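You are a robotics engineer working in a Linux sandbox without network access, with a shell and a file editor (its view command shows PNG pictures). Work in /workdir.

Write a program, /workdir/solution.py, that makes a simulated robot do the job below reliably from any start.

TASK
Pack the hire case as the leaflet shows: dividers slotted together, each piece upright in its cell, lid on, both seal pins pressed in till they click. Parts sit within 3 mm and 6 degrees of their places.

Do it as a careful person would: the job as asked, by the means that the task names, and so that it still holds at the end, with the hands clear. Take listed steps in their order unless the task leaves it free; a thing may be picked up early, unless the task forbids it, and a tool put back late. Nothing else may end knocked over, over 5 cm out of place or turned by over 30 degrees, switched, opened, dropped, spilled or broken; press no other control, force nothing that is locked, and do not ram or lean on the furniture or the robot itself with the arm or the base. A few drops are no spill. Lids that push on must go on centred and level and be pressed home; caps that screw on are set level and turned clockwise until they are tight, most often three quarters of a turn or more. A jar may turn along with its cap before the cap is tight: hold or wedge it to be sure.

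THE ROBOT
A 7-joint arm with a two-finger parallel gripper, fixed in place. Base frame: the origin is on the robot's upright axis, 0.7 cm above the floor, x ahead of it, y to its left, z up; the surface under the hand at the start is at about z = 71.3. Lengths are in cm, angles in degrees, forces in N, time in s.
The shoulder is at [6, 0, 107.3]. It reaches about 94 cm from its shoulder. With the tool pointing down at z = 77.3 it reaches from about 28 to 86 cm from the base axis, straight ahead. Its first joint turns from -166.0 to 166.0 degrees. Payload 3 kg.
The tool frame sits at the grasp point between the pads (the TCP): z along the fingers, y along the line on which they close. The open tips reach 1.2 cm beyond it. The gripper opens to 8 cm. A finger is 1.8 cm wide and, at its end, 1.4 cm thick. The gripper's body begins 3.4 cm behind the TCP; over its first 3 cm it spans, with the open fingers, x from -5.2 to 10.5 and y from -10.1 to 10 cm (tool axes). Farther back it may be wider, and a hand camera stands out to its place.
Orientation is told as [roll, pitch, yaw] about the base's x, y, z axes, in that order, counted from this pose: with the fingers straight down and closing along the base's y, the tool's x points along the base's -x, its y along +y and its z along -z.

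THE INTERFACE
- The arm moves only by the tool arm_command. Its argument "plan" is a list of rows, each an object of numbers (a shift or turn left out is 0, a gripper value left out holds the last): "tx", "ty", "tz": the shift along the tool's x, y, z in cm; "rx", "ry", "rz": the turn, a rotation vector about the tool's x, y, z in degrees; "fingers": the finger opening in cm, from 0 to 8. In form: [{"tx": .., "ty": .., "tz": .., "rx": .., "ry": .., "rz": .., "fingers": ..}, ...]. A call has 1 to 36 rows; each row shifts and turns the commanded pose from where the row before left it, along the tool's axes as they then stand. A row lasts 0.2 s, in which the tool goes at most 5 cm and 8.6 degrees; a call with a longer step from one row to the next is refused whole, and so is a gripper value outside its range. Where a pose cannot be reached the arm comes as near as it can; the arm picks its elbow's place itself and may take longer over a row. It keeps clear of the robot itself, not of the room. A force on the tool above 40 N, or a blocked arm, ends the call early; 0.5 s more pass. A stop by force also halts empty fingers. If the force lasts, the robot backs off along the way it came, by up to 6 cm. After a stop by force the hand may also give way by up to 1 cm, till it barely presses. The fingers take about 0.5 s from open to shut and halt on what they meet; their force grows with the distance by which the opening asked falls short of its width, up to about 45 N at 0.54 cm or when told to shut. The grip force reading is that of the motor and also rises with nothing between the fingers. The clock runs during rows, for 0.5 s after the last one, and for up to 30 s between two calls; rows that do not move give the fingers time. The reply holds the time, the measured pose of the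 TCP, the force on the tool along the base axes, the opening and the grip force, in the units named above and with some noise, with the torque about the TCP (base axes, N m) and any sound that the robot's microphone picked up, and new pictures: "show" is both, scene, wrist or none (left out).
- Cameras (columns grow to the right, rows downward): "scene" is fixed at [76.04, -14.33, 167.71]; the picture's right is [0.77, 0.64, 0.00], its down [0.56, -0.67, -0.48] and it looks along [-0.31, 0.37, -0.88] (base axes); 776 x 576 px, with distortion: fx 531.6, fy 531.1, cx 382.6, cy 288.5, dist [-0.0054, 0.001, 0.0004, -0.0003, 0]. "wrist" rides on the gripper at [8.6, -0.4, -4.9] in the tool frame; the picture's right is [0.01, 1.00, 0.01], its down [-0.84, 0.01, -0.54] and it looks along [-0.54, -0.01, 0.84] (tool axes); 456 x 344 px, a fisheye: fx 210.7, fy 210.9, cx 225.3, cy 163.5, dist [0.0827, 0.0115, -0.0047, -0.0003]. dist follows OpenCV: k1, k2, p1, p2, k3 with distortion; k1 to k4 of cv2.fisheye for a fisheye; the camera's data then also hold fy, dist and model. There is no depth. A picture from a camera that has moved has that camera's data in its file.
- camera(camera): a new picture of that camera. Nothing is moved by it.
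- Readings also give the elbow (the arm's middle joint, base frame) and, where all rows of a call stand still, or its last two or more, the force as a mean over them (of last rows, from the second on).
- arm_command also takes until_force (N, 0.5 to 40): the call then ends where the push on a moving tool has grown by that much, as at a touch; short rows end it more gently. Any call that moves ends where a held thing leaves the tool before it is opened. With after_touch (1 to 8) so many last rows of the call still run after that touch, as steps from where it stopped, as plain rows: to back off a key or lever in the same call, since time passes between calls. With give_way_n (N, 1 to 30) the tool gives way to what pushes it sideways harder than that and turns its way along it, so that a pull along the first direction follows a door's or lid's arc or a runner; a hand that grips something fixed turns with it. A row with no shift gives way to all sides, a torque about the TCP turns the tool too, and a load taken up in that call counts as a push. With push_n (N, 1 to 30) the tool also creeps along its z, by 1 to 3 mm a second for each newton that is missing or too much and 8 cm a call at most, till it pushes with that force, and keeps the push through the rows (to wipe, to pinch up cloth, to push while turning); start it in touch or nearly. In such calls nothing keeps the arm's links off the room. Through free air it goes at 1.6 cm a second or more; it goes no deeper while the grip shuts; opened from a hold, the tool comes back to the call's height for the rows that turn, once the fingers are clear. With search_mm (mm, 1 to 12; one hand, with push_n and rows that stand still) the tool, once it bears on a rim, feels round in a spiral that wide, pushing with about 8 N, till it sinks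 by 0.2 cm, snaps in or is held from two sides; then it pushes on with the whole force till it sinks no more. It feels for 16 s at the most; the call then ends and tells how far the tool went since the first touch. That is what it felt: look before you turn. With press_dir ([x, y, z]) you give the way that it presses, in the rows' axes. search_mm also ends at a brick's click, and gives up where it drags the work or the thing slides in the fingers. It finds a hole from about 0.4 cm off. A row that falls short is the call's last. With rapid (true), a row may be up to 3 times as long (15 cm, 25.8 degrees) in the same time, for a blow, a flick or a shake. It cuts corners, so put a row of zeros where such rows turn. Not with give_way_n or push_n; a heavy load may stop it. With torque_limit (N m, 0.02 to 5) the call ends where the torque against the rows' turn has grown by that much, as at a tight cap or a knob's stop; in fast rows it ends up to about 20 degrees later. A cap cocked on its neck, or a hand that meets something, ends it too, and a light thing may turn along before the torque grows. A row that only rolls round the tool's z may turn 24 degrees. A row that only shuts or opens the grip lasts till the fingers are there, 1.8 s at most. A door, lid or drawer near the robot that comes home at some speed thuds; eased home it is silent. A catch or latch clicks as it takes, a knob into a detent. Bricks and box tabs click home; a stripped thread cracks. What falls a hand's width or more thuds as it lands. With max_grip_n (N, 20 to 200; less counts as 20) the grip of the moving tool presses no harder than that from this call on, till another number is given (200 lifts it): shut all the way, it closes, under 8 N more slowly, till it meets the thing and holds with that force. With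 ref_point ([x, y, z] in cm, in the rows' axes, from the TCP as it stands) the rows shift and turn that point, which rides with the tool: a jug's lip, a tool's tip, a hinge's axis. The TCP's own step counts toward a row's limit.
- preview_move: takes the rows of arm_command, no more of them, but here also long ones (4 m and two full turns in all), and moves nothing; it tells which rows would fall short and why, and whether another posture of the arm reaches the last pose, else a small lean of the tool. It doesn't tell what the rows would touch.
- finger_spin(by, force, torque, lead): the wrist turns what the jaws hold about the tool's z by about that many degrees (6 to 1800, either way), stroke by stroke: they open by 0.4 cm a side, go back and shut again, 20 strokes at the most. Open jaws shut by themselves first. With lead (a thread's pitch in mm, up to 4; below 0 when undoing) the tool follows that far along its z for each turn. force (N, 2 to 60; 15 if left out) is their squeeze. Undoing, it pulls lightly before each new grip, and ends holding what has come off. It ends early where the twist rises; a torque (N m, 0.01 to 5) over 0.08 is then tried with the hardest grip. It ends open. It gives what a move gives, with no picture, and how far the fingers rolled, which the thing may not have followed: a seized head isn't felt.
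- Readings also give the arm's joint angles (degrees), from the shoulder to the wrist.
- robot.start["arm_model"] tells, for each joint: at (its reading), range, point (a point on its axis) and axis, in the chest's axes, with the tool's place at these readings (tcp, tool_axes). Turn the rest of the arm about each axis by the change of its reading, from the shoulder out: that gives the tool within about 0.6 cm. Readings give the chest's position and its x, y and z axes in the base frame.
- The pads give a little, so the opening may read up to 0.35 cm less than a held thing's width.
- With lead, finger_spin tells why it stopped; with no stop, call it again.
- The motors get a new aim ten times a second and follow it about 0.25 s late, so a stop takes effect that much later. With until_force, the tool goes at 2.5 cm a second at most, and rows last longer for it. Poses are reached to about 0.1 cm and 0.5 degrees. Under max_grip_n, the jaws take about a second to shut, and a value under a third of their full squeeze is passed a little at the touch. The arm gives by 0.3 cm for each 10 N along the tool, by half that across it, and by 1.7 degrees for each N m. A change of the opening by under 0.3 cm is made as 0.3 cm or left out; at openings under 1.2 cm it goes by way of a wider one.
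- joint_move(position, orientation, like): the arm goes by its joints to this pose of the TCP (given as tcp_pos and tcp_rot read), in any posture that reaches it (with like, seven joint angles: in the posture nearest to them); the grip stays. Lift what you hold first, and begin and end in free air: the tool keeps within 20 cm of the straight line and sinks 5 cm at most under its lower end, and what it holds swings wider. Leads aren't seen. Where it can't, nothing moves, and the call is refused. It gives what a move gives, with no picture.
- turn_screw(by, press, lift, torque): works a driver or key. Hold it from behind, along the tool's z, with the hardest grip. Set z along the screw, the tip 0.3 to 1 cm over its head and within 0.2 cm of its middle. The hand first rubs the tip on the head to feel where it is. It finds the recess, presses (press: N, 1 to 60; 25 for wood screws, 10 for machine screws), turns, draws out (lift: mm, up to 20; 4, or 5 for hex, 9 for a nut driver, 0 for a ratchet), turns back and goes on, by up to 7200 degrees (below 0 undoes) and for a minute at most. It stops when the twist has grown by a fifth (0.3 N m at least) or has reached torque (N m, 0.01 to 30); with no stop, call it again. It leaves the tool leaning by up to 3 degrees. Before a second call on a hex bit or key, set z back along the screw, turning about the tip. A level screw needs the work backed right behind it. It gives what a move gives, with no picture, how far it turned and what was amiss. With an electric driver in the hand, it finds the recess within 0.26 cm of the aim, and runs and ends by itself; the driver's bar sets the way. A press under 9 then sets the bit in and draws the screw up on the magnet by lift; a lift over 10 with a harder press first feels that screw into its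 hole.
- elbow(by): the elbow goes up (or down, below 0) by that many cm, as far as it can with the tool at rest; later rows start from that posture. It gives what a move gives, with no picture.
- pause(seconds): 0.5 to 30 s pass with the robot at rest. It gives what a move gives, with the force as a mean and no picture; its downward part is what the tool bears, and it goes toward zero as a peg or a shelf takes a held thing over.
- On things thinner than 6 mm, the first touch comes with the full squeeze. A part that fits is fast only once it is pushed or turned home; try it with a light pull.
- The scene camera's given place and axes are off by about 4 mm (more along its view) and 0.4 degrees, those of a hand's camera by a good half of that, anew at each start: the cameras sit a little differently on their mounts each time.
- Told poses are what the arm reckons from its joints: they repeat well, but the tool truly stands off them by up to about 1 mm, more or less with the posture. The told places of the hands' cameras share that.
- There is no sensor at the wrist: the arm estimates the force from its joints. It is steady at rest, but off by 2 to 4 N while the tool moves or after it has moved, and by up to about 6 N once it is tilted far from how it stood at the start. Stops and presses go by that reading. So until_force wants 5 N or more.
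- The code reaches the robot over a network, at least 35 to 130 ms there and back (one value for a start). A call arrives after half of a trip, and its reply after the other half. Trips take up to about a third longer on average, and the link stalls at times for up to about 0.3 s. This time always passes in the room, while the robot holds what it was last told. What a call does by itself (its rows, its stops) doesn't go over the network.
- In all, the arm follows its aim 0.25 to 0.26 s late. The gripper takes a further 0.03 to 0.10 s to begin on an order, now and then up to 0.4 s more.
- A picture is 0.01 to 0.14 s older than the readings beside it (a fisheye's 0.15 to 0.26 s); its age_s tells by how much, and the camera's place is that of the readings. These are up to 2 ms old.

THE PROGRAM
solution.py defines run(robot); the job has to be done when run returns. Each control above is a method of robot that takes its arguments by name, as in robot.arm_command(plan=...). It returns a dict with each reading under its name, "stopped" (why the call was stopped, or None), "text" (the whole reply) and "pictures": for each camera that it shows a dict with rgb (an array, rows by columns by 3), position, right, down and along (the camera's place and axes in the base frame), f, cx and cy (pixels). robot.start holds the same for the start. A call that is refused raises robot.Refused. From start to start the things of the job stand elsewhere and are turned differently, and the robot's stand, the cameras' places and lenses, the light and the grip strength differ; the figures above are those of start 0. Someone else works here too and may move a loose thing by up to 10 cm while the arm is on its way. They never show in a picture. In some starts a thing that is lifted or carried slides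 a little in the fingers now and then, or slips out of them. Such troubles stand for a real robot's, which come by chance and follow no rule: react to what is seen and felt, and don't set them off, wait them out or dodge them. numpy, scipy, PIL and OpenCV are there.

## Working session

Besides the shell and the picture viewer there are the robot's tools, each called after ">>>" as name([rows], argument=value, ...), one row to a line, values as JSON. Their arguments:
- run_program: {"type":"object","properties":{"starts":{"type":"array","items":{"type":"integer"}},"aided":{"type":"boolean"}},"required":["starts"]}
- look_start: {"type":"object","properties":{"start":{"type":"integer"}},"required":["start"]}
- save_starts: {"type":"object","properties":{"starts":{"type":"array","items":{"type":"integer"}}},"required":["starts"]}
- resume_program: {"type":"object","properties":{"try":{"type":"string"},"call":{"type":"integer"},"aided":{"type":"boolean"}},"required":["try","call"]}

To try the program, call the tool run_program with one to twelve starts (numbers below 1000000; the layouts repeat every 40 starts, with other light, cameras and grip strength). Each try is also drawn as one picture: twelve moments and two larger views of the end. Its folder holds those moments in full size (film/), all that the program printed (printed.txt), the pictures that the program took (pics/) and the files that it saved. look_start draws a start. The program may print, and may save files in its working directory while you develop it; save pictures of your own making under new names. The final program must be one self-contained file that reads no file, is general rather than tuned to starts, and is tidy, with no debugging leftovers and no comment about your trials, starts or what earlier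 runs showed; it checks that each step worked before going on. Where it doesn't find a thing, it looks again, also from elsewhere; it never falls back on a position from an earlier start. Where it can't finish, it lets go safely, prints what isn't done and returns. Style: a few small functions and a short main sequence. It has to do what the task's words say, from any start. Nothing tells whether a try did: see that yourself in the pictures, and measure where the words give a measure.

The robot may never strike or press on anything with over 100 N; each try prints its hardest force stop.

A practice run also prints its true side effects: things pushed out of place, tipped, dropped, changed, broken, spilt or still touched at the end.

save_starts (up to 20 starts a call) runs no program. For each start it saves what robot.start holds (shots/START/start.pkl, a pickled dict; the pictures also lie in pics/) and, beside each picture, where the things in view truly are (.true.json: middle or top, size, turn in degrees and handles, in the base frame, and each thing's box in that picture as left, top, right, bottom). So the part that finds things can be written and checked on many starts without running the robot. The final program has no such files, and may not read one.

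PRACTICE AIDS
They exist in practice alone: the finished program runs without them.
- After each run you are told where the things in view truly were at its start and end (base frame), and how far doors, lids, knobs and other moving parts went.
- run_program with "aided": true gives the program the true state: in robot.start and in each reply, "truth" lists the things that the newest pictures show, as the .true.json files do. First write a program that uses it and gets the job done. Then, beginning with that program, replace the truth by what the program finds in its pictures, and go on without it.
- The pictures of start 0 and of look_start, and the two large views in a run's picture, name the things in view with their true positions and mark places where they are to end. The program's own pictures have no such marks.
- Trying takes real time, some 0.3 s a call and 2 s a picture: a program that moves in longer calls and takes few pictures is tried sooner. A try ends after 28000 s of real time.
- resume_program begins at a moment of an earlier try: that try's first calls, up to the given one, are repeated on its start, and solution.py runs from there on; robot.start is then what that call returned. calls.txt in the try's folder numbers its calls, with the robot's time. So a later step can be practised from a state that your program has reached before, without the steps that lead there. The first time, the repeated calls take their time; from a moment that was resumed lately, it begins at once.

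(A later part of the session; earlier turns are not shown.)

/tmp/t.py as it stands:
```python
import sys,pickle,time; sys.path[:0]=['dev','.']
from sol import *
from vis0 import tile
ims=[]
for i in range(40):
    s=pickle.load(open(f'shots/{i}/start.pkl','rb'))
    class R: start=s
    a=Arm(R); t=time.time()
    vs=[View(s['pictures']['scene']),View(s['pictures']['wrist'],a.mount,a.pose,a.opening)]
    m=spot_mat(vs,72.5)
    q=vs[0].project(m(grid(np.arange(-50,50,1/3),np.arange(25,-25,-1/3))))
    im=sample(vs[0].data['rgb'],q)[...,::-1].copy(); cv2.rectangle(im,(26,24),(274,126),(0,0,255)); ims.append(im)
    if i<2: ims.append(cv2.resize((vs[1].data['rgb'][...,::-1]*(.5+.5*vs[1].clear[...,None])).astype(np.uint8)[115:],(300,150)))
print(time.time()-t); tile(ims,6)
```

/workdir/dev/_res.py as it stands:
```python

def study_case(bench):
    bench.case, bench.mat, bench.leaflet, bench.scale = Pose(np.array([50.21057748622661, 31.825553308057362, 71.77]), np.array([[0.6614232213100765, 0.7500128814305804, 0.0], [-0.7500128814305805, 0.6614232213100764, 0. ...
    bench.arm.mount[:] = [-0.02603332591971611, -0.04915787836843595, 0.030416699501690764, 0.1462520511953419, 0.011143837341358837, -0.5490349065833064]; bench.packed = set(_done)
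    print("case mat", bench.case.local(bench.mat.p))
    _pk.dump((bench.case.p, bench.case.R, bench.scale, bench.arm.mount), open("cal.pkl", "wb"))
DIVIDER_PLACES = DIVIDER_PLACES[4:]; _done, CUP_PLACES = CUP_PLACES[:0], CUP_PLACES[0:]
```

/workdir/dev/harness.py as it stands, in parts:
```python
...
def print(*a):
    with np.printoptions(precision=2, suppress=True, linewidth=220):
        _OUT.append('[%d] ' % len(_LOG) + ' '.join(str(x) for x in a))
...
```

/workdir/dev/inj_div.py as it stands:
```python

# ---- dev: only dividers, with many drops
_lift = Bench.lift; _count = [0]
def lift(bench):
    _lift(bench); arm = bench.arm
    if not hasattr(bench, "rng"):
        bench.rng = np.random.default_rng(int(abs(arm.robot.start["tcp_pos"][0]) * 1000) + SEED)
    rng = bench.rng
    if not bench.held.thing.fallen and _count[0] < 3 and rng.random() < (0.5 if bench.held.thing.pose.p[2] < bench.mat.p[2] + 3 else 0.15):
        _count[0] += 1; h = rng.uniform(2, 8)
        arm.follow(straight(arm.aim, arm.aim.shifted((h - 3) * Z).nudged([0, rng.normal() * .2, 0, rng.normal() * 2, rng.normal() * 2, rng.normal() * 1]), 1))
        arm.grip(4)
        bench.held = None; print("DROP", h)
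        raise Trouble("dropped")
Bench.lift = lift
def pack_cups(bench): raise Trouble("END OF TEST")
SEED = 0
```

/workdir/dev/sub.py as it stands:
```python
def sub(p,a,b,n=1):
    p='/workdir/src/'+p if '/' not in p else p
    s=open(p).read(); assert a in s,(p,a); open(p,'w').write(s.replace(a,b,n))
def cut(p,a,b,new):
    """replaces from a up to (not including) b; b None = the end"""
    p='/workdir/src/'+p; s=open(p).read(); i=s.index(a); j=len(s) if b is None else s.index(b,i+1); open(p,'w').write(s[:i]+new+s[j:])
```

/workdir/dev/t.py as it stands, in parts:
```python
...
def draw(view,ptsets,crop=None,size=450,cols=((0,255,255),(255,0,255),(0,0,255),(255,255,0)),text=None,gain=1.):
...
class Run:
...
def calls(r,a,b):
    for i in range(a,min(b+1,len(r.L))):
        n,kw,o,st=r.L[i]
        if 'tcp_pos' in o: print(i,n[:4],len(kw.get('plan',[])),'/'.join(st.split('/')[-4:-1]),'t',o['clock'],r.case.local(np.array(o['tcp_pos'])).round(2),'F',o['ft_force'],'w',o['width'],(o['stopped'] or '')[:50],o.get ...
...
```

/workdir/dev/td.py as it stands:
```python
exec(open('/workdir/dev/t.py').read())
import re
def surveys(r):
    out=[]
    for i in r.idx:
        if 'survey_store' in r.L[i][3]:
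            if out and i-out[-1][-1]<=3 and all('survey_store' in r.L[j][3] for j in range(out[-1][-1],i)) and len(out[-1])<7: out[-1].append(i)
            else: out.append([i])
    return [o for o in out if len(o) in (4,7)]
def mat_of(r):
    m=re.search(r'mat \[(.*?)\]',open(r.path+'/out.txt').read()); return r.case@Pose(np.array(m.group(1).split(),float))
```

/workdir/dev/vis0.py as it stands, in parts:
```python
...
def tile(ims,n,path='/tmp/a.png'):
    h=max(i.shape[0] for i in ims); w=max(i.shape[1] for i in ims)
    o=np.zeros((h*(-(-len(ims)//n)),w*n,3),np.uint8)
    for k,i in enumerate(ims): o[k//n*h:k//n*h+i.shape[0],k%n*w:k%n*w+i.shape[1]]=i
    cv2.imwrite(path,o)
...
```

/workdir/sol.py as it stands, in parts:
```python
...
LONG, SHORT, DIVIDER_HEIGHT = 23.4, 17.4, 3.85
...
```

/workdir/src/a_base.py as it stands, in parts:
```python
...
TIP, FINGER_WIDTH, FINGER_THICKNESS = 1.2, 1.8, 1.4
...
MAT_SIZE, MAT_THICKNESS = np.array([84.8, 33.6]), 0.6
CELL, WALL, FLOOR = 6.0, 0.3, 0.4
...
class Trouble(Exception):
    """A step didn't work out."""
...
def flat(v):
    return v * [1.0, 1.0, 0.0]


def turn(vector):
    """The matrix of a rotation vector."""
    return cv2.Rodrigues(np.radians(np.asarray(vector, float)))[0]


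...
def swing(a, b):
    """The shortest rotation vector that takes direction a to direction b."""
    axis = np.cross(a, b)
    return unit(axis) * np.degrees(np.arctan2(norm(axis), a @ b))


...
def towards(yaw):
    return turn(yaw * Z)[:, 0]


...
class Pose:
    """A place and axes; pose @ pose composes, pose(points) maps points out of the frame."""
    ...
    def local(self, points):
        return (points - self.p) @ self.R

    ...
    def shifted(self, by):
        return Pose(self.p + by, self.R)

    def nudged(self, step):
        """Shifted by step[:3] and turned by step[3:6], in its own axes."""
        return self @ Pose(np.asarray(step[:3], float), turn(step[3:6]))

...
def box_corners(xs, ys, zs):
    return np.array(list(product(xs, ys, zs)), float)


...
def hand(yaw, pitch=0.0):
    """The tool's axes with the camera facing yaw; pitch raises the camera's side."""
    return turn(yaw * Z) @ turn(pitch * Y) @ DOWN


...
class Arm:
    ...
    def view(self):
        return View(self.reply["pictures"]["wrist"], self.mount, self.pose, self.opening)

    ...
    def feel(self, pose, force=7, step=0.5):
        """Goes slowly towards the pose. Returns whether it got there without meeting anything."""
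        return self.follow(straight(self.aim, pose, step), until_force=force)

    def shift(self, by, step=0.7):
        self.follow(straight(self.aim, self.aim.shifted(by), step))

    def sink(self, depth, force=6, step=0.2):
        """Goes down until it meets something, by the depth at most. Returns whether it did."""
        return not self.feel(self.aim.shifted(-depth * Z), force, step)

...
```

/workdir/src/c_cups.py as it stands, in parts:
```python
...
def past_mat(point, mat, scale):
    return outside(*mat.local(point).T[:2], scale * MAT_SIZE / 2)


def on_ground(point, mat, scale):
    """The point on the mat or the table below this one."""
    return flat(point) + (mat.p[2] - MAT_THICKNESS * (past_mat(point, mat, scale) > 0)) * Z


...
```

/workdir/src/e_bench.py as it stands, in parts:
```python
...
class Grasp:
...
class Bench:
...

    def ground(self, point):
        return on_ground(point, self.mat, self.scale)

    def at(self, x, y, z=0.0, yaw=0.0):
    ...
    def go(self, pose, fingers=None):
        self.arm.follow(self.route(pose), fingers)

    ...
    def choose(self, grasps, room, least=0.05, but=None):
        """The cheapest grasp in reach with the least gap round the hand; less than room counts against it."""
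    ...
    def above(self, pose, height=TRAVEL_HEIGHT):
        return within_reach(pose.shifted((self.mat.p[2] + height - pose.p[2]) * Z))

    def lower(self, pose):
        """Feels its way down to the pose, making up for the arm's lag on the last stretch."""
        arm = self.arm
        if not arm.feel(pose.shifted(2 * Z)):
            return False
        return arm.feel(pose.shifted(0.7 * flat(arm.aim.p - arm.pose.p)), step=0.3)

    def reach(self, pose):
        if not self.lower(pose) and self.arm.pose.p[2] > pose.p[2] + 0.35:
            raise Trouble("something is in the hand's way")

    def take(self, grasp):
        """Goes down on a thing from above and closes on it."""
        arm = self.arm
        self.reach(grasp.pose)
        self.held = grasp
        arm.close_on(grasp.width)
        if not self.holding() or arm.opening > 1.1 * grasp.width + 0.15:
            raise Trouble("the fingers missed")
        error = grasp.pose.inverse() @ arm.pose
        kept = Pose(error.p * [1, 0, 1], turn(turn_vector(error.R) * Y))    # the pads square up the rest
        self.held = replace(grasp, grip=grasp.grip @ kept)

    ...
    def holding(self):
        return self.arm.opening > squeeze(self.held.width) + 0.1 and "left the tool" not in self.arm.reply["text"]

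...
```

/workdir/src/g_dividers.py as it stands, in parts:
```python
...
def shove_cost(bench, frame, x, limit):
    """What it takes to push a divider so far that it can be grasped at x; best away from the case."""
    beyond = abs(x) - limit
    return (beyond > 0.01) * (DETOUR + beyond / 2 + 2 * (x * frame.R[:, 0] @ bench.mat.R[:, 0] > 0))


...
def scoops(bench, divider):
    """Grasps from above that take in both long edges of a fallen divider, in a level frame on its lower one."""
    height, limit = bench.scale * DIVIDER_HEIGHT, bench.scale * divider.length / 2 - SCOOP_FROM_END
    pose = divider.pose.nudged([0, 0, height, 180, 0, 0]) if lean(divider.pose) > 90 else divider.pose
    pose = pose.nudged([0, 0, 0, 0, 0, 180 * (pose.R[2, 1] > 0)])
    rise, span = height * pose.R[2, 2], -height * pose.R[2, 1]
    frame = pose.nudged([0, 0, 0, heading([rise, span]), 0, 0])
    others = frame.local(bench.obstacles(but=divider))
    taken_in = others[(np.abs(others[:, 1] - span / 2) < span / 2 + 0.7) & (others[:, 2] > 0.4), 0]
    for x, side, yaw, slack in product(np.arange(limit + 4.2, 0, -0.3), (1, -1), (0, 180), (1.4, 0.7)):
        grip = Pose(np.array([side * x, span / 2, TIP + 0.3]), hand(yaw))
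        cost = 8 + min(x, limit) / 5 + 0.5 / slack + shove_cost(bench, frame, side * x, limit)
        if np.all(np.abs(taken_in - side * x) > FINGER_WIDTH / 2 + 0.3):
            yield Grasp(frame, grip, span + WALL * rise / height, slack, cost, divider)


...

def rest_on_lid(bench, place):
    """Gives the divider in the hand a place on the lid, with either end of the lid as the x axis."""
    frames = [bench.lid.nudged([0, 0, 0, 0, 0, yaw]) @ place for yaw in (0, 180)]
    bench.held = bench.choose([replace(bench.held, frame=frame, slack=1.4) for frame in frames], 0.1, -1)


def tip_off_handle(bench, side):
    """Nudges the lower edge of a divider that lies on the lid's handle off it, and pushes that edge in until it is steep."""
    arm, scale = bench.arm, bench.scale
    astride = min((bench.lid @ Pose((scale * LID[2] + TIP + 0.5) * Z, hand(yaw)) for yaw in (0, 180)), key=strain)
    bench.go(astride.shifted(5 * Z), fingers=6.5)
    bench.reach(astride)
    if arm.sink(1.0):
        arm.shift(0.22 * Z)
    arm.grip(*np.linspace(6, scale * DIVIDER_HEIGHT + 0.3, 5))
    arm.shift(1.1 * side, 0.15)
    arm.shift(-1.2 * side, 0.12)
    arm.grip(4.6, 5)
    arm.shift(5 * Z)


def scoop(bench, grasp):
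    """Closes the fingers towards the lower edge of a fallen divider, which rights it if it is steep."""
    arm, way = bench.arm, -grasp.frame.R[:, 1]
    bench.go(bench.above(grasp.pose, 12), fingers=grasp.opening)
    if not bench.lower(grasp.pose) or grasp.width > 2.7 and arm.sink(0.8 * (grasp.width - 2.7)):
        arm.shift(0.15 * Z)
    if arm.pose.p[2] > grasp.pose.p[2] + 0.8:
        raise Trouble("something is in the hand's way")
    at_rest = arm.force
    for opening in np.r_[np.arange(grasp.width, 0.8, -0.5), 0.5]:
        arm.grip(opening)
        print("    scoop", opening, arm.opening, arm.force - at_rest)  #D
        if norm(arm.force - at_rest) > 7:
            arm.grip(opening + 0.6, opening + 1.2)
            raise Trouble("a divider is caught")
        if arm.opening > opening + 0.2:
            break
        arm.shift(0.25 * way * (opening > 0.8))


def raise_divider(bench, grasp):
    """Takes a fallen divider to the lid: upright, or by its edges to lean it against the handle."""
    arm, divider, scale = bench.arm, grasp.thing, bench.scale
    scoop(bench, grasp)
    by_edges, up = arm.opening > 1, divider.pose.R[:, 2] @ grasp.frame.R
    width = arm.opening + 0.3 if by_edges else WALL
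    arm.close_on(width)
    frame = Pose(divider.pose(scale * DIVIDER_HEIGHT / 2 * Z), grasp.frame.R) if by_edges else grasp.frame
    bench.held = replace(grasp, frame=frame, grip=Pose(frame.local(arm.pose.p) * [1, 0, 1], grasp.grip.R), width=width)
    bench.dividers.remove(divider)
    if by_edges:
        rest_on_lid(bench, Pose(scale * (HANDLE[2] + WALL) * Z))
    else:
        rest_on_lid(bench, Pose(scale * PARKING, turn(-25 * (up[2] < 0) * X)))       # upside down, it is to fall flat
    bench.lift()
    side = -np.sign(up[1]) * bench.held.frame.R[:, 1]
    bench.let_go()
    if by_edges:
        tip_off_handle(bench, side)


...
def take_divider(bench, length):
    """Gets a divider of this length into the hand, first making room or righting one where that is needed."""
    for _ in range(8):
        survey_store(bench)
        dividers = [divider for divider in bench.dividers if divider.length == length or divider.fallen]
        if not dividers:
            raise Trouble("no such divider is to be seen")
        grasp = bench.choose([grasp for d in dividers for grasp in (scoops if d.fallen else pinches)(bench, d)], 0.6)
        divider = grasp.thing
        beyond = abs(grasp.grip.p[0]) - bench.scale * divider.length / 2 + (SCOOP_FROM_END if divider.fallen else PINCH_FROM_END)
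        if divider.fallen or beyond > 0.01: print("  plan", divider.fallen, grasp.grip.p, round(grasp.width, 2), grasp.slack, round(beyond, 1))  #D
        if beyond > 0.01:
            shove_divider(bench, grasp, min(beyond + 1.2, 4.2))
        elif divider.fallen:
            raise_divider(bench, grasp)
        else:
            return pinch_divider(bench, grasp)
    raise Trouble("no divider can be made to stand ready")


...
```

View /tmp/a.png

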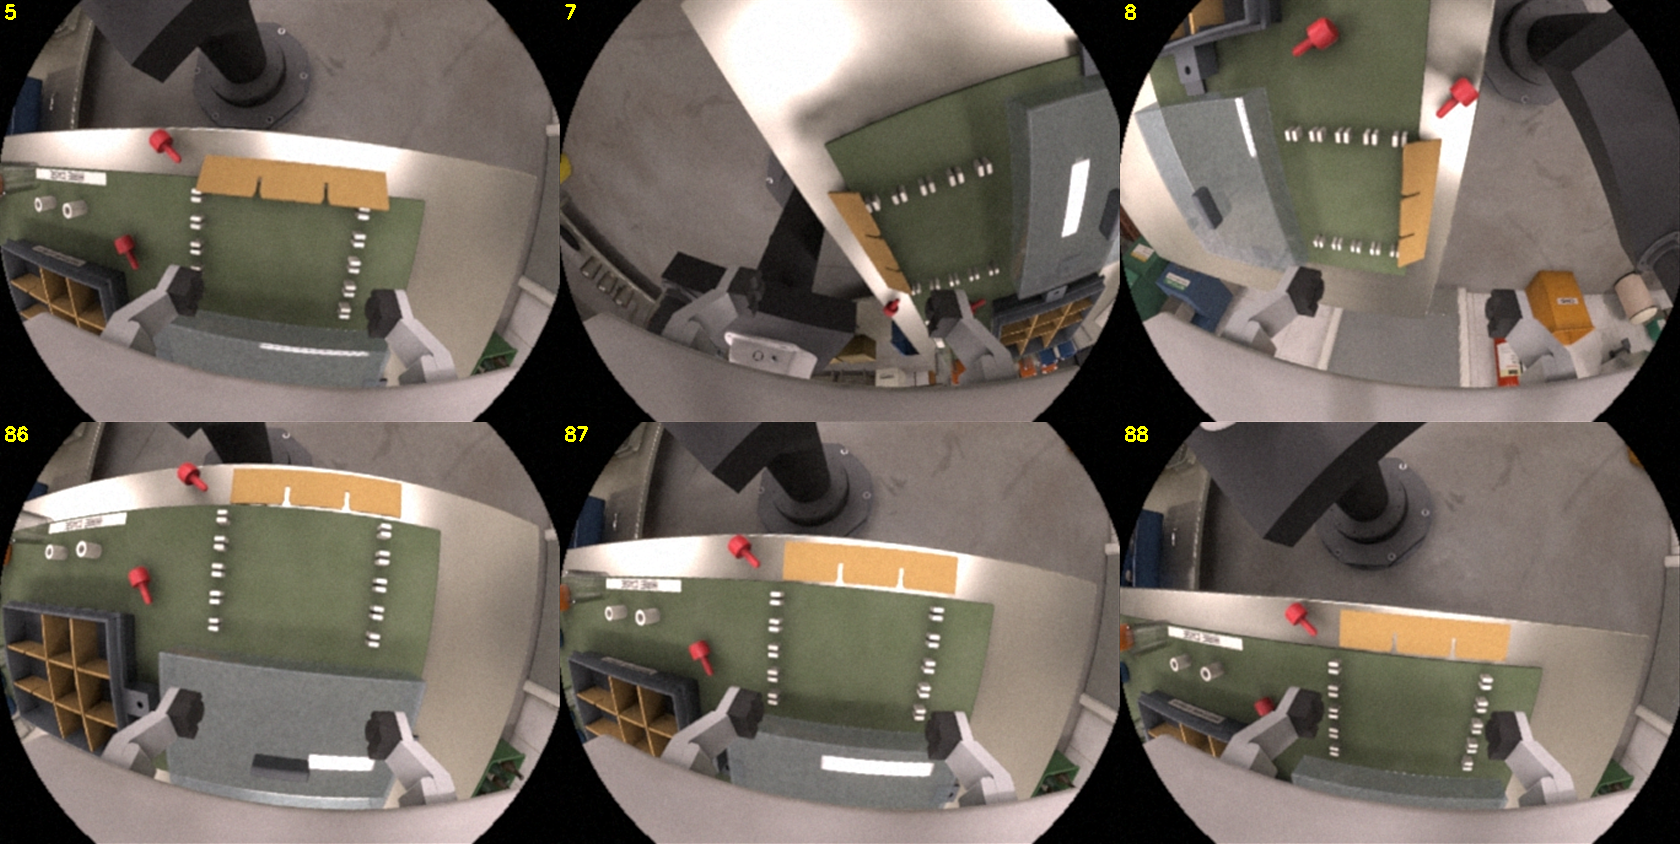

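```bash
cd /workdir && cat src/j_pins.py src/i_lid.py; grep -n "def outside" -A4 src/b_case.py
```

```text
# ---------------------------------------------------------------- step 5: the pins

TAB_TOP = LUG[2] + TAB_THICKNESS
PIN_SPOTS = ((-8, -17), (14, -17), (-30, -17), (-8, 10), (16, 8), (36, 6), (36, -17), (-30, 6))


def slant_grasp(pin, scale, slack=3.0):
    """The grasp of a lying pin with the hand leaning over its head, so that it can be stood on its tip."""
    return Grasp(pin, side_grip(0.6, 1.1, 0, 50), 2 * scale * HEAD_RADIUS, slack, 0, pin)


def moving_grasps(pin, scale):
    """Grasps of a lying pin from all sides, each centred on what comes between the pads."""
    points = pin(np.vstack(pin_solids(scale) + [ring(SHANK_RADIUS, z, 6) for z in np.arange(-2, 0, 0.3)]))
    head = pin([0, 0, 0.6])
    for aside, pitch in product(range(0, 360, 15), range(-24, 45, 4)):
        yaw = heading(pin.R[:, 2]) + aside
        x, y, _ = Pose(head, turn(yaw * Z)).local(points).T
        low, high = np.percentile(y[np.abs(x) < FINGER_WIDTH / 2 + 0.2], [0, 100])
        pose = Pose(head + (low + high) / 2 * towards(yaw + 90) + min(0.5 + abs(pitch) / 150, 0.7) * Z, hand(yaw, pitch))
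        cost = 2 + abs(wrap(aside, 90)) / 20 + abs(wrap(aside, 180)) / 60 + abs(pitch) / 20
        for slack in (1.6, 0.8):
            yield Grasp(pin, pin.inverse() @ pose, high - low, slack, cost, pin)


def tipping_grasps(pin, scale):
    """Grasps of a pin that stands on its head. Their frame lies flat once the pin is sure to fall on its side."""
    tilted, grip = Pose(0.45 * X, turn(-20 * Y)), side_grip(0.3, -0.1, 0, -45)
    for yaw in range(0, 360, 15):
        yield Grasp(pin.nudged([0, 0, 0, 0, 0, yaw]) @ tilted.inverse(), tilted @ grip, 2 * scale * HEAD_RADIUS, 1.6, 2, pin)


def pin_grasps(bench, pin):
    if lean(pin) > 150:
        return list(tipping_grasps(pin, bench.scale))
    lies_flat = abs(lean(pin) - 90) < 2 and not -1.2 < past_mat(pin.p, bench.mat, bench.scale) < 4.5
    return [slant_grasp(pin, bench.scale, slack) for slack in (3.0, 1.6) if lies_flat] + list(moving_grasps(pin, bench.scale))


def examine_pin(bench, head):
    """The pose of the pin whose head is near the point, from two close views, or None."""
    views = [bench.look_at(head, 18, yaw, 14) for yaw in (-20, 100)]
    spots = red_spots(views, head + grid(*[np.arange(-4, 4, 0.2)] * 2))
    if not len(spots):
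        return None
    fit = fit_pin(views, min(spots, key=lambda spot: norm(spot - head)), bench.mat, bench.scale)
    print("pin", bench.case.local(fit.pose.p), round(wrap(heading(fit.pose.R[:, 2]) - bench.case.yaw)), round(lean(fit.pose)), round(fit.support, 2))  #D
    return fit.pose if fit.support > 0.45 else None


def survey_pins(bench, count):
    """Looks over the table, first where pins were last, until it has found that many loose ones."""
    places, bench.pins = [bench.case.local(pin.p)[:2] for pin in bench.pins] + list(PIN_SPOTS), []
    for x, y in places:
        area = bench.at(x, y)
        spots = red_spots([bench.look_at(area.p, 27)], area(grid(*[np.arange(-17, 17, 0.25)] * 2, 1.0)))
        for head in spots[outside(*bench.case.local(spots).T[:2], bench.scale * LUG) > 0.5][:4]:
            if all(norm(head - pin.p) > 2.5 for pin in bench.pins) and (pin := examine_pin(bench, head)):
                bench.pins.append(pin)
            if len(bench.pins) == count:
                return
    if not bench.pins:
        raise Trouble("no loose pin is to be seen")


def pick_pin(bench, grasp):
    """Closes on a pin after a look whether it is still there."""
    pin = grasp.thing
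    view = bench.look_from(bench.above(grasp.pose, 9.5), fingers=grasp.opening)
    fit = refine([view], pin, pin_model(bench.scale), (0.3, 0.3) if lean(pin) > 150 else (0, 0.3, 0.3, 5), (5, 3, 2))
    print("  grasp", grasp.grip.p, polar(grasp.pose).round(), round(grasp.width, 1), grasp.slack, round(grasp.cost, 1), "relook", pin.local(fit.pose.p), round(fit.support, 2))  #D
    if fit.support < 0.4:
        raise Trouble("the pin has moved")
    bench.take(replace(grasp, frame=fit.pose @ pin.inverse() @ grasp.frame))
    bench.pins = [other for other in bench.pins if other is not pin]
    bench.draw_in(SHANK_LENGTH)


def take_pin(bench, count):
    """Gets one of that many pins into the slanting hand, first laying it elsewhere where there is no room for that."""
    for _ in range(5):
        survey_pins(bench, count)
        grasp = bench.choose([grasp for pin in bench.pins for grasp in pin_grasps(bench, pin)], 0.6, -0.5)
        pick_pin(bench, grasp)
        if grasp.cost == 0:
            return bench.lift()
        laid = bench.put_aside(slant_grasp(lying(bench.scale * Z, 0), bench.scale))
        bench.pins, count = [laid], 1
    raise Trouble("the pin doesn't stay where it is laid")


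def bring_pin(bench, side):
    """Stands a pin in the hole of a tab, with the hand leaning away from the case."""
    take_pin(bench, 2 if side < 0 else 1)
    seats = [(bench.at(side * HOLE_X, 0, TAB_TOP + 1, 90 - 90 * side + by), abs(by) / 30) for by in range(-60, 61, 15)]
    put = bench.choose([replace(bench.held, frame=seat, slack=0, cost=cost) for seat, cost in seats], 0.3)
    bench.go(put.pose.shifted(8 * Z))
    for aside in (0 * X, 0.2 * X, -0.2 * X, 0.2 * Y, -0.2 * Y):
        if bench.set_down(put.frame @ Pose(aside - bench.scale * Z), SHANK_LENGTH + 0.3, 9) < 1.45:
            return bench.release(2)
        bench.arm.shift(3 * Z)
    raise Trouble("the pin doesn't go into its hole")


def pin_is_in(bench, side):
    """Looks whether a pin stands in the tab, and presses it home."""
    seat = bench.at(side * HOLE_X, 0, TAB_TOP, 90 - 90 * side)
    view = bench.look_at(seat.p, 16, wrap(seat.yaw + 180 - outward(seat.p) - 45) + 45 + 20 * -side, 25)
    fit = best_fit([view], [seat.shifted(z * Z) for z in (0, 0.7, 1.4)], head_model(bench.scale), (0.2, 0.2, 0.4), (5, 3, 2))
    print("  seen", seat.local(fit.pose.p), round(fit.support, 2))  #D
    if fit.support < 0.5:
        return False
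    left, sound = bench.press(seat.shifted(bench.scale * HEAD_HEIGHT * Z), max(seat.local(fit.pose.p)[2], 0.8), 30)
    if "snap" not in sound and "click" not in sound and left > 0.15:
        raise Trouble("the pin doesn't click home")
    return left > -0.6


def seal_case(bench):
    for side in (-1, 1):
        persist(bench, bring_pin, pin_is_in, side)


# ---------------------------------------------------------------- step 4: the lid

def lid_grasps(lid, scale):
    """Grasps of the handle by its sides or, less good, by its ends."""
    for yaw, pitch in product((0, 90, 180, 270), (0, 12, -12, 24, 36)):
        grip = Pose((scale * (LID[2] + 0.5) + TIP) * Z, hand(yaw, pitch))
        by_ends = yaw in (90, 270)
        yield Grasp(lid, grip, 2 * scale * HANDLE[0 if by_ends else 1], 2.4, abs(pitch) / 12 + 4 * by_ends)


def take_lid(bench):
    """Lifts the lid by its handle, first drawing its tab out from under the case's ledge."""
    arm, scale = bench.arm, bench.scale
    area = Pose(flat(bench.lid.p) + bench.mat.p[2] * Z)
    views = [bench.look_at(area([0, 0, 4]), distance, yaw) for distance, yaw in ((32, 70), (25, 0))]
    fit = find_lid(views, area, scale)
    print("lid", bench.case.local(fit.pose.p), round(wrap(fit.pose.yaw - bench.case.yaw, 180)), round(lean(fit.pose), 1), round(fit.support, 2))  #D
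    if fit.support < 0.4:
        raise Trouble("the lid isn't to be seen")
    bench.lid = fit.pose
    grasp = bench.choose(lid_grasps(fit.pose, scale), 0.3)
    views.append(bench.look_from(bench.above(grasp.pose, 15), fingers=8))
    fit = refine(views, fit.pose, lid_model(scale), (0.3, 0.3, 0.1, 0.5, 0.5, 1), (3, 2))
    if refine(views[-1:], fit.pose, lid_model(scale), (0.1, 0.1), (2,)).support < 0.4:
        raise Trouble("the lid has moved")
    bench.go(bench.above(grasp.pose, 11), fingers=grasp.opening)
    bench.take(replace(grasp, frame=fit.pose))
    for step in (0.8 * Z, 3 * unit(flat(fit.pose.p - bench.case.p)), 4 * Z):
        arm.feel(within_reach(arm.aim.shifted(step)), 10)
    bench.go(bench.above(arm.aim, 20))


def bring_lid(bench):
    bench.track_case([bench.look_at(bench.case([0, 0, 4]), 22, yaw) for yaw in (-80, 80)])
    take_lid(bench)
    places = [bench.at(0, 0, LEDGE[2], yaw) for yaw in (0, 180)]
    place = min(places, key=lambda place: abs(wrap(place.yaw - bench.load().yaw)) / 90 + strain(place @ bench.held.grip))
    seated = place @ bench.held.grip
    bench.look_from(bench.above(seated, 20))
    bench.go(seated.shifted(7 * Z))
    if bench.set_down(place, 1.6, 12) > 0.7:
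        raise Trouble("the lid doesn't go on")
    bench.release(2.4)


def lid_is_on(bench):
    place = bench.at(0, 0, LEDGE[2])
    views = [bench.look_at(bench.case([0, 0, 6]), 22, yaw) for yaw in (90, 0)]
    fit = refine(views, place, lid_model(bench.scale), (0.3, 0.3, 0.3, 2, 2, 1), (5, 3, 2))
    print("  lid on", place.local(fit.pose.p), turn_vector(place.R.T @ fit.pose.R), round(fit.support, 2))  #D
    if fit.support > 0.55:
        bench.lid = fit.pose
    return fit.support > 0.55 and norm(fit.pose.p - place.p) < 0.5 and lean(fit.pose) < 1.8


def close_case(bench):
    persist(bench, bring_lid, lid_is_on)
40:def outside(x, y, half):
41-    """How far points lie outside a rectangle round the origin; below 0 within it."""
42-    dx, dy = np.abs(x) - half[0], np.abs(y) - half[1]
43-    return np.hypot(np.maximum(dx, 0), np.maximum(dy, 0)) + np.minimum(np.maximum(dx, dy), 0)
44-
```

```bash
cd /workdir && cat > /tmp/e.py <<'E'
exec(open('/workdir/dev/sub.py').read())
cut('g_dividers.py','    for x, side, yaw, slack in product(np.arange(limit + 4.2, 0, -0.3)','def rest_on_lid','''    for x, side, yaw, slack in product(np.arange(limit + 12, 0, -0.3), (1, -1), (0, 180), (1.4, 0.7)):
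        low, high = (frame.local(bench.ground(frame([side * x, y, 0]), 1.1))[2] for y in (-1.3, span + 1.3))
        at_step = high - low > MAT_THICKNESS / 2
        grip = Pose(np.array([side * x, span / 2, max(low, 0) + TIP + 0.3 + 0.6 * at_step]), turn(8 * at_step * X) @ hand(yaw))
        cost = 8 + min(x, limit) / 5 + 0.5 / slack + 4 * at_step + shove_cost(bench, frame, side * x, limit)
        if np.all(np.abs(taken_in - side * x) > FINGER_WIDTH / 2 + 0.3) and (rise > high + 0.4 or not at_step):
            yield Grasp(frame, grip, span + WALL * rise / height, slack, cost, divider)


def shove_divider(bench, grasp, distance):
    """Pushes a divider along its length towards a grasp, so that its end stands out from its neighbours."""
    arm, divider, scale = bench.arm, grasp.thing, bench.scale
    pose = divider.pose.nudged([0, 0, 0, 0, 0, 180 * (divider.pose.local(grasp.pose.p)[0] < 0)])
    x, way, pushes = distance - scale * divider.length / 2 - FINGER_THICKNESS, towards(pose.yaw), []
    for share, y, yaw in product(np.arange(0.2, 1, 0.15), (0, 0.5, -0.5), (90, 270)):
        spot = pose([x, 0, share * DIVIDER_HEIGHT])
        grip = Pose(y * Y + max(0.6, bench.ground(spot)[2] - spot[2] + TIP + 0.3) * Z, hand(yaw))
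        pushes.append(Grasp(Pose(spot, turn(pose.yaw * Z)), grip, 0, 0, abs(share - 0.5 - pose.R[2, 2] / 4) + abs(y)))
    push = bench.choose(pushes, 0.3, -0.2, but=divider)
    start = push.pose.shifted(-(distance + 1.4) * way)
    bench.go(bench.above(start, 10), fingers=0)
    if bench.lower(start):
        bench.dividers.remove(divider)
        bench.skim(push.grip.p[2] - 0.6)
        arm.feel(arm.aim.shifted((distance + 1.4) * way), 8, 0.3)
        print("  shoved", round(distance, 1), pose.local(arm.pose.p) - x * X, arm.reply["ft_force"])  #D
        arm.shift(-0.8 * way, 0.3)
    arm.shift(5 * Z)


''')
sub('g_dividers.py','''    if arm.sink(1.0):
        arm.shift(0.22 * Z)
''','''    bench.skim(1.0)
''')
sub('g_dividers.py','''    if not bench.lower(grasp.pose) or grasp.width > 2.7 and arm.sink(0.8 * (grasp.width - 2.7)):
        arm.shift(0.15 * Z)
    if arm.pose.p[2] > grasp.pose.p[2] + 0.8:
        raise Trouble("something is in the hand's way")
''','''    bench.reach(grasp.pose)
    bench.skim(0.8 * (grasp.width - 2.7))
''')
sub('g_dividers.py','''    arm, way = bench.arm, -grasp.frame.R[:, 1]
''','''    arm, closing = bench.arm, grasp.pose.R[:, 1]
    way = -np.sign(closing @ grasp.frame.R[:, 1]) * closing
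''')
sub('e_bench.py','''    def ground(self, point):
        return on_ground(point, self.mat, self.scale)
''','''    def ground(self, point, margin=0.0):
        return on_ground(point, self.mat, self.scale, margin)
''')
sub('c_cups.py','''def on_ground(point, mat, scale):
    """The point on the mat or the table below this one."""
    return flat(point) + (mat.p[2] - MAT_THICKNESS * (past_mat(point, mat, scale) > 0)) * Z''','''def on_ground(point, mat, scale, margin=0.0):
    """The point below this one on the mat, widened by the margin, or on the table."""
    return flat(point) + (mat.p[2] - MAT_THICKNESS * (past_mat(point, mat, scale) > margin)) * Z''')
sub('e_bench.py','''    def take(self, grasp):''','''    def skim(self, depth):
        """Goes deeper, but stays just clear of what the fingertips meet."""
        if depth > 0 and self.arm.sink(depth):
            self.arm.shift(0.17 * Z)

    def take(self, grasp):''')
sub('g_dividers.py','''    frame = Pose(divider.pose(scale * DIVIDER_HEIGHT / 2 * Z), grasp.frame.R) if by_edges else grasp.frame
    bench.held = replace(grasp, frame=frame, grip=Pose(frame.local(arm.pose.p) * [1, 0, 1], grasp.grip.R), width=width)
''','''    square = turn(swing(grasp.frame.R[:, 2], -grasp.pose.R[:, 2])) @ grasp.frame.R
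    frame = Pose(divider.pose(scale * DIVIDER_HEIGHT / 2 * Z) if by_edges else grasp.frame.p, square)
    bench.held = replace(grasp, frame=frame, grip=Pose(frame.local(arm.pose.p) * [1, 0, 1], square.T @ grasp.pose.R), width=width)
    if not bench.holding():
        raise Trouble("the fingers missed")
''')
sub('g_dividers.py','''    for _ in range(8):
        survey_store''','''    for _ in range(10):
        survey_store''')
E
python3 /tmp/e.py; dev/mk.sh dev/inj_div.py dev/_res.py dev/harness.py; python3 -c "import sol"
```

```text
(no output)
```

>>> resume_program(try="022_start7", call=229, aided=true)

```text
start 7: the program ran to its end; ended at 2936 s after 1131 calls; force stops 1, the hardest at 84 N; side effects: none; picture: runs/024_start7/film.png
truly, at the start (base frame, cm): long divider middle [21.1, 47.0, 73.7], turned 131.0 degrees; long divider middle [24.5, 47.5, 73.7], turned 138.0 degrees; short divider middle [14.5, 42.6, 73.7], turned 131.0 degrees; short divider middle [17.2, 43.6, 73.7], turned 131.0 degrees; short divider middle [17.8, 46.3, 73.7], turned 135.0 degrees; shot glass middle [58.9, -9.1, 74.8], turned 27.0 degrees; shot glass middle [39.0, 14.4, 74.8], turned -95.0 degrees; shot glass middle [63.7, 17.3, 74.8], turned -55.0 degrees; shot glass middle [73.6, 27.5, 74.5], turned -119.0 degrees; votive glass middle [69.5, 4.0, 74.7], turned -163.0 degrees; votive glass middle [82.8, 9.4, 74.7], turned -173.0 degrees; votive glass middle [50.1, 5.1, 74.7], turned -59.0 degrees; votive glass middle [76.9, 5.5, 74.7], turned -146.0 degrees; sauce pot middle [59.0, 6.7, 74.6], turned 38.0 degrees; sauce pot middle [71.3, -5.6, 74.3], turned 39.0 degrees; sauce pot middle [73.5, 16.2, 74.6], turned -69.0 degrees
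truly, at the end (base frame, cm): long divider middle [52.4, 34.0, 74.1], turned 131.0 degrees; long divider middle [47.8, 30.1, 74.1], turned 131.0 degrees; short divider middle [32.7, 57.3, 77.9], turned 131.0 degrees; short divider middle [50.1, 32.1, 74.1], turned 41.0 degrees; short divider middle [46.2, 36.6, 74.1], turned 41.0 degrees; shot glass middle [58.9, -9.1, 74.8], turned 27.0 degrees; shot glass middle [39.0, 14.4, 74.8], turned -95.0 degrees; shot glass middle [63.7, 17.3, 74.8], turned -55.0 degrees; shot glass middle [73.6, 27.5, 74.5], turned -119.0 degrees; votive glass middle [69.5, 4.0, 74.7], turned -163.0 degrees; votive glass middle [82.8, 9.4, 74.7], turned -173.0 degrees; votive glass middle [50.1, 5.1, 74.7], turned -59.0 degrees; votive glass middle [76.9, 5.5, 74.7], turned -146.0 degrees; sauce pot middle [59.0, 6.7, 74.6], turned 38.0 degrees; sauce pot middle [71.3, -5.6, 74.3], turned 39.0 degrees; sauce pot middle [73.5, 16.2, 74.6], turned -69.0 degrees
cpu 63 calls 1132 pics 257
```

```bash
cd /workdir && grep -v -E "stray|store" runs/024_start7/out.txt | cut -c1-150 | head -60
```

```text
[1] case mat [-2.86 -4.44  0.  ]
[9]   fallen 17.4 [-31.78 -20.13   1.35] 122 True
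[10]   plan True [-0.08  1.65  2.19] 3.47 1.4 -7.8
[16]     scoop 3.466782935876394 3.51 [ 0.1  0.2 -0.1]
[18]     scoop 2.966782935876394 3.0 [ 0.4  1.1 -0.3]
[20]     scoop 2.466782935876394 2.52 [1.8 1.6 1.5]
[22]     scoop 1.966782935876394 2.0 [2.1 0.9 3.1]
[24]     scoop 1.466782935876394 1.52 [2.3 0.1 3.2]
[26]     scoop 0.966782935876394 1.0 [2.7 1.1 3.7]
[28]     scoop 0.5 0.59 [2.2 0.  3.4]
[30] TROUBLE the fingers missed
[35]   track [-0.32 -0.01  0.  ] -0.25 0.84
[35]   seen [-0.3  -0.12  0.5 ] [ 0.   -0.76 -0.47] 0.12
[43]   fallen 17.4 [-31.46 -21.96  -0.37] 101 True
[44]   plan True [-15.08   1.91   2.39] 3.87 1.4 7.2
[51]   unwound [27.6, -22.3, 10.3, 142.1, 4.3, 60.0, -3.5]
[59]   fallen 17.4 [-31.14 -21.91  -0.35] 100 True
[60]   plan True [-16.58   1.91   1.63] 3.88 1.4 8.7
[67]   unwound [27.4, -22.4, 10.4, 142.2, 4.6, 59.7, -3.6]
[75]   fallen 17.4 [-31.26 -21.9   -0.32] 100 True
[76]   plan True [-15.08   1.91   1.61] 3.88 1.4 7.2
[83]   unwound [27.8, -22.4, 10.0, 142.3, 4.5, 59.6, -3.7]
[91]   fallen 17.4 [-31.44 -21.95  -0.34] 101 True
[92]   plan True [-17.18   1.91   2.37] 3.87 1.4 9.3
[96] TROUBLE stopped in row 6: the force on the tool passed its limit at 84 N (the readings are from after the stop); the commanded pose is now the me
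[99]   seen [ 0.2  -0.08  1.21] [-0.02  7.37 -0.3 ] 0.09
[107]   fallen 17.4 [-31.45 -21.9   -0.39] 100 True
[108]   plan True [-18.38   1.91   2.47] 3.88 1.4 10.5
[115]   shoved 4.2 [-0.07 -1.16  0.55] [2.0, -2.1, -1.1]
[125]   fallen 17.4 [-35.75 -22.04  -0.28] 101 True
[126]   plan True [-10.58   1.9    2.12] 3.87 1.4 2.7
[133]   shoved 3.9 [-0.1  -1.27  1.6 ] [1.2, -1.4, -1.4]
[137]   unwound [27.6, -22.3, 10.3, 142.1, 4.5, 59.8, -3.4]
[145]   fallen 17.4 [-39.76 -22.18  -0.3 ] 102 True
[146]   plan True [-6.68  1.9   2.05] 3.86 1.4 -1.2
[152]     scoop 3.8645737157336515 3.89 [-0.1  0.2 -0.2]
[154]     scoop 3.3645737157336515 3.81 [ 1.1  0.2 -0.9]
[161]   down [ 0.11  0.08 -0.59] [ 0.02 -0.07  0.05] 3.77
[181]   fallen 17.4 [-29.95   5.42   6.02] 92 True
[182]   plan True [-0.08  1.94  1.5 ] 3.89 1.4 -7.8
[187]     scoop 3.892841266928273 3.89 [0.  0.  0.1]
[189]     scoop 3.392841266928273 3.81 [ 0.1  0.2 -1.7]
[196]   down [ 0.01  0.03 -0.24] [ 0.04 -0.12 -0.12] 3.77
[216]   fallen 17.4 [-30.39   5.5    6.1 ] 93 True
[217]   plan True [-0.68  1.94  1.5 ] 3.9 1.4 -7.2
[222]     scoop 3.895869453062075 3.89 [-0.8  0.2 -1.1]
[224]     scoop 3.395869453062075 3.81 [-0.4  1.3 -1.4]
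[231]   down [-0.02  0.04 -0.23] [0.18 0.18 0.07] 3.77
[251]   fallen 17.4 [-30.54   5.51   5.86] 88 True
[252]   plan True [0.08 1.94 1.5 ] 3.89 1.4 -7.8
[257]     scoop 3.893813616628859 3.89 [0. 0. 0.]
[259]     scoop 3.393813616628859 3.81 [-1.  -0.8 -1.8]
[266]   down [ 0.08 -0.05 -0.18] [-0.14 -0.19 -0.05] 3.77
[286]   fallen 17.4 [-30.55   5.45   6.01] 91 True
[287]   plan True [-1.58  1.94  1.5 ] 3.89 1.4 -6.3
[292]     scoop 3.8877518127380783 3.89 [ 0.  -0.1  0. ]
[294]     scoop 3.3877518127380783 3.81 [ 0.   0.9 -1.5]
[301]   down [-0.1   0.04 -0.18] [0.17 0.17 0.03] 3.77
[321]   fallen 17.4 [-30.54   5.35   6.01] 91 True
[322]   plan True [1.58 1.94 1.5 ] 3.89 1.4 -6.3
```

```bash
cd /workdir; cat > /tmp/a.py <<'E'
exec(open('/workdir/dev/td.py').read())
r=Run('024_start7')
calls(r,10,17); calls(r,44,48); calls(r,90,96); print(r.L[94][2]['joint angles'],r.L[95][2]['joint angles'],r.L[95][2]['text'][:300]); calls(r,196,209)
print(r.L[95][1])
E
python3 /tmp/a.py | sed -e 's/  */ /g; s/arm_ //' | cut -c1-330
```

```text
10 5 scoop/go/follow t 566.9 [-31.82 -21.8 11.99] F [0.8, -0.8, -0.5] w 4.88 
11 18 lower/feel/follow t 571.1 [-31.79 -21.83 3.46] F [-0.5, -0.7, -1.6] w 4.88 
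12 7 lower/feel/follow t 573.1 [-31.83 -21.88 1.44] F [0.2, -0.8, 0.3] w 4.88 
13 4 sink/feel/follow t 574.4 [-31.83 -21.82 1.18] F [-0.4, -0.8, 0.5] w 4.88 stopped in row 4: the force on the tool changed by 
14 1 skim/shift/follow t 575.1 [-31.84 -21.84 1.34] F [-0.2, -0.8, -1.0] w 4.88 
15 3 raise_divider/scoop/grip t 576.5 [-31.84 -21.84 1.34] F [-0.1, -0.6, -1.1] w 3.51 
16 1 scoop/shift/follow t 577.2 [-31.83 -22.07 1.31] F [0.3, 0.3, -1.3] w 3.51 
17 3 raise_divider/scoop/grip t 578.4 [-31.83 -22.07 1.32] F [0.2, 0.3, -1.3] w 3.0 
45 17 shove_divider/go/follow t 635.0 [-20.26 -23.63 10.07] F [-0.4, 0.3, 0.4] w 0.0 
46 15 lower/feel/follow t 638.5 [-20.22 -23.58 2.98] F [0.8, -1.5, 0.0] w 0.0 
47 7 lower/feel/follow t 639.7 [-20.25 -23.59 2.63] F [0.3, -1.1, 0.8] w 0.0 stopped in row 3: the force on the tool changed by 
48 8 shove_divider/shift/follow t 641.9 [-20.24 -23.63 7.56] F [-0.4, -1.6, -2.3] w 0.0 
90 25 look_at/look_from/follow t 761.8 [-24.15 -23.53 15.74] F [1.6, -0.5, -1.5] w 7.96 P
93 17 shove_divider/go/follow t 767.1 [-20.23 -23.58 9.97] F [0.1, -1.5, 1.2] w 0.0 
94 15 lower/feel/follow t 770.7 [-20.23 -23.61 2.88] F [0.1, -1.5, 1.5] w 0.0 
95 7 lower/feel/follow t 772.5 [-20.35 -23.58 1.73] F [1.3, 0.1, -1.4] w 0.0 stopped in row 6: the force on the tool passed its 
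96 6 let_go/go/follow t 774.3 [-20.25 -23.53 15.09] F [0.2, -0.3, -3.1] w 0.0 
[48.3, 22.0, 5.7, 156.7, -59.8, 2.4, -108.4] [52.8, 24.8, 1.2, 154.9, -63.8, 0.6, -104.1] clock: 772.5
tcp_pos: [19.07, 31.49, 73.5]
tcp_rot: [0.0, 0.1, -138.3]
ft_force: [1.3, 0.1, -1.4]
wrist_torque: [0.06, 0.25, 0.02]
width: 0.0
grasp_force: 0.0
joint angles: [52.8, 24.8, 1.2, 154.9, -63.8, 0.6, -104.1]
elbow: [18.41, 16.6, 132.49]
joints allow a turn about the tool's z of: [330.0, -1
196 4 let_go/release/grip t 1014.6 [-30.81 3.4 6.45] F [1.1, -0.9, 0.0] w 5.48 
197 5 release/shift/follow t 1016.2 [-30.82 3.39 9.43] F [-0.2, -1.6, -3.0] w 5.48 
198 3 let_go/go/follow t 1017.4 [-30.77 3.38 14.96] F [-0.9, 0.5, -1.9] w 5.48 
199 2 tip_off_handle/go/follow t 1018.3 [-30.74 3.32 10.34] F [0.9, -1.0, 0.3] w 6.47 
200 7 lower/feel/follow t 1020.3 [-30.8 3.39 7.35] F [1.1, -1.6, -1.5] w 6.47 
201 7 lower/feel/follow t 1022.3 [-30.81 3.34 5.34] F [0.9, -0.6, -0.2] w 6.47 
202 6 sink/feel/follow t 1023.7 [-30.81 3.35 5.12] F [0.6, -1.6, 0.4] w 6.47 stopped in row 4: the force on the tool changed by 
203 1 skim/shift/follow t 1024.5 [-30.79 3.33 5.21] F [1.3, -2.1, -0.6] w 6.47 
204 7 raise_divider/tip_off_handle/grip t 1026.7 [-30.8 3.33 5.29] F [1.5, -1.3, -1.0] w 4.18 
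205 8 tip_off_handle/shift/follow t 1028.8 [-30.77 4.53 5.31] F [-0.1, -2.5, -1.5] w 4.18 
206 10 tip_off_handle/shift/follow t 1031.4 [-30.8 3.31 5.28] F [0.7, 0.9, -1.2] w 4.18 
207 4 raise_divider/tip_off_handle/grip t 1032.9 [-30.8 3.31 5.27] F [0.7, 1.1, -0.9] w 5.0 
208 8 tip_off_handle/shift/follow t 1035.1 [-30.78 3.28 10.25] F [0.0, -0.5, -1.6] w 5.0 
209 20 look_at/look_from/follow t 1039.7 [-30.63 7.52 19.17] F [0.8, -0.8, -1.5] w 7.99 P
{'plan': [{'tx': -0.000877650915433633, 'ty': -0.0025978791006856508, 'tz': 0.2857142857142918, 'rx': 0.0, 'ry': 0.0, 'rz': 0.0}, {'tx': -0.0008776509154360023, 'ty': -0.002597879100683003, 'tz': 0.2857142857142776, 'rx': 0.0, 'ry': 0.0, 'rz': 0.0}, {'tx': -0.000877650915433633, 'ty': -0.0025978791006856508, 'tz': 0.285714285714
```

```bash
cd /workdir && cat > /tmp/a.py <<'E'
exec(open('/workdir/dev/td.py').read())
r=Run('024_start7')
for i in (13,47,63,79,94,95,110,111,112,113,114): calls(r,i,i); print('    ',r.L[i][2]['joint angles'])
print(Run('022_start7').L[0][2]['arm_model']['range'])
P=r.case(np.array([[-20.25,-23.6,0.5]])); C=r.case(box_corners((-27,-14),(-28,-19),(0,1)))
ii=[i for i in r.idx if i in (5,38,54,70,86,102,120)]
tile([draw(r.view(i),[P],crop=C,size=300,text=i,gain=1.) for i in ii],4)
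E
python3 /tmp/a.py | sed -e 's/  */ /g; s/arm_ //' | cut -c1-200
```

```text
13 4 sink/feel/follow t 574.4 [-31.83 -21.82 1.18] F [-0.4, -0.8, 0.5] w 4.88 stopped in row 4: the force on the tool changed by 
 [52.7, 31.4, 17.4, 141.1, -84.1, 13.0, 18.2]
47 7 lower/feel/follow t 639.7 [-20.25 -23.59 2.63] F [0.3, -1.1, 0.8] w 0.0 stopped in row 3: the force on the tool changed by 
 [-52.4, -32.4, 138.3, 152.8, 84.7, 20.8, -35.4]
63 7 lower/feel/follow t 684.3 [-19.98 -22.57 1.46] F [0.0, -1.9, 0.6] w 0.0 stopped in row 7: the force on the tool changed by 
 [-56.9, -34.7, 141.4, 150.3, 86.9, 20.7, -38.2]
79 7 lower/feel/follow t 728.0 [-20.07 -24.79 2.42] F [2.6, 0.9, -0.1] w 0.0 stopped in row 4: the force on the tool changed by 
 [-51.7, -32.0, 139.0, 154.0, 87.5, 20.5, -36.9]
94 15 lower/feel/follow t 770.7 [-20.23 -23.61 2.88] F [0.1, -1.5, 1.5] w 0.0 
 [48.3, 22.0, 5.7, 156.7, -59.8, 2.4, -108.4]
95 7 lower/feel/follow t 772.5 [-20.35 -23.58 1.73] F [1.3, 0.1, -1.4] w 0.0 stopped in row 6: the force on the tool passed its 
 [52.8, 24.8, 1.2, 154.9, -63.8, 0.6, -104.1]
110 15 lower/feel/follow t 817.3 [-20.32 -22.46 2.89] F [0.1, -1.4, 0.5] w 0.0 
 [-6.7, 41.6, 53.6, 151.5, -88.8, 32.2, -94.3]
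111 7 lower/feel/follow t 819.3 [-20.33 -22.49 0.92] F [0.4, 0.2, 2.6] w 0.0 
 [-3.9, 44.9, 49.9, 149.4, -93.4, 32.6, -91.5]
112 4 sink/feel/follow t 820.6 [-20.31 -22.52 0.64] F [0.1, -0.7, 2.0] w 0.0 stopped in row 4: the force on the tool changed by 
 [-3.5, 45.3, 49.4, 149.2, -94.0, 32.7, -91.1]
113 1 skim/shift/follow t 821.4 [-20.29 -22.5 0.8 ] F [0.2, -0.2, -0.2] w 0.0 
 [-3.7, 45.1, 49.7, 149.3, -93.7, 32.6, -91.3]
114 19 shove_divider/feel/follow t 825.8 [-25.85 -22.5 0.81] F [2.0, -2.1, -1.1] w 0.0 
 [4.0, 48.5, 51.6, 145.6, -90.9, 35.8, -86.6]
[[-164.0, 164.0], [-99.0, 99.0], [-164.0, 164.0], [6.0, 174.0], [-164.0, 164.0], [-33.0, 179.0], [-209.0, 119.0]]
```

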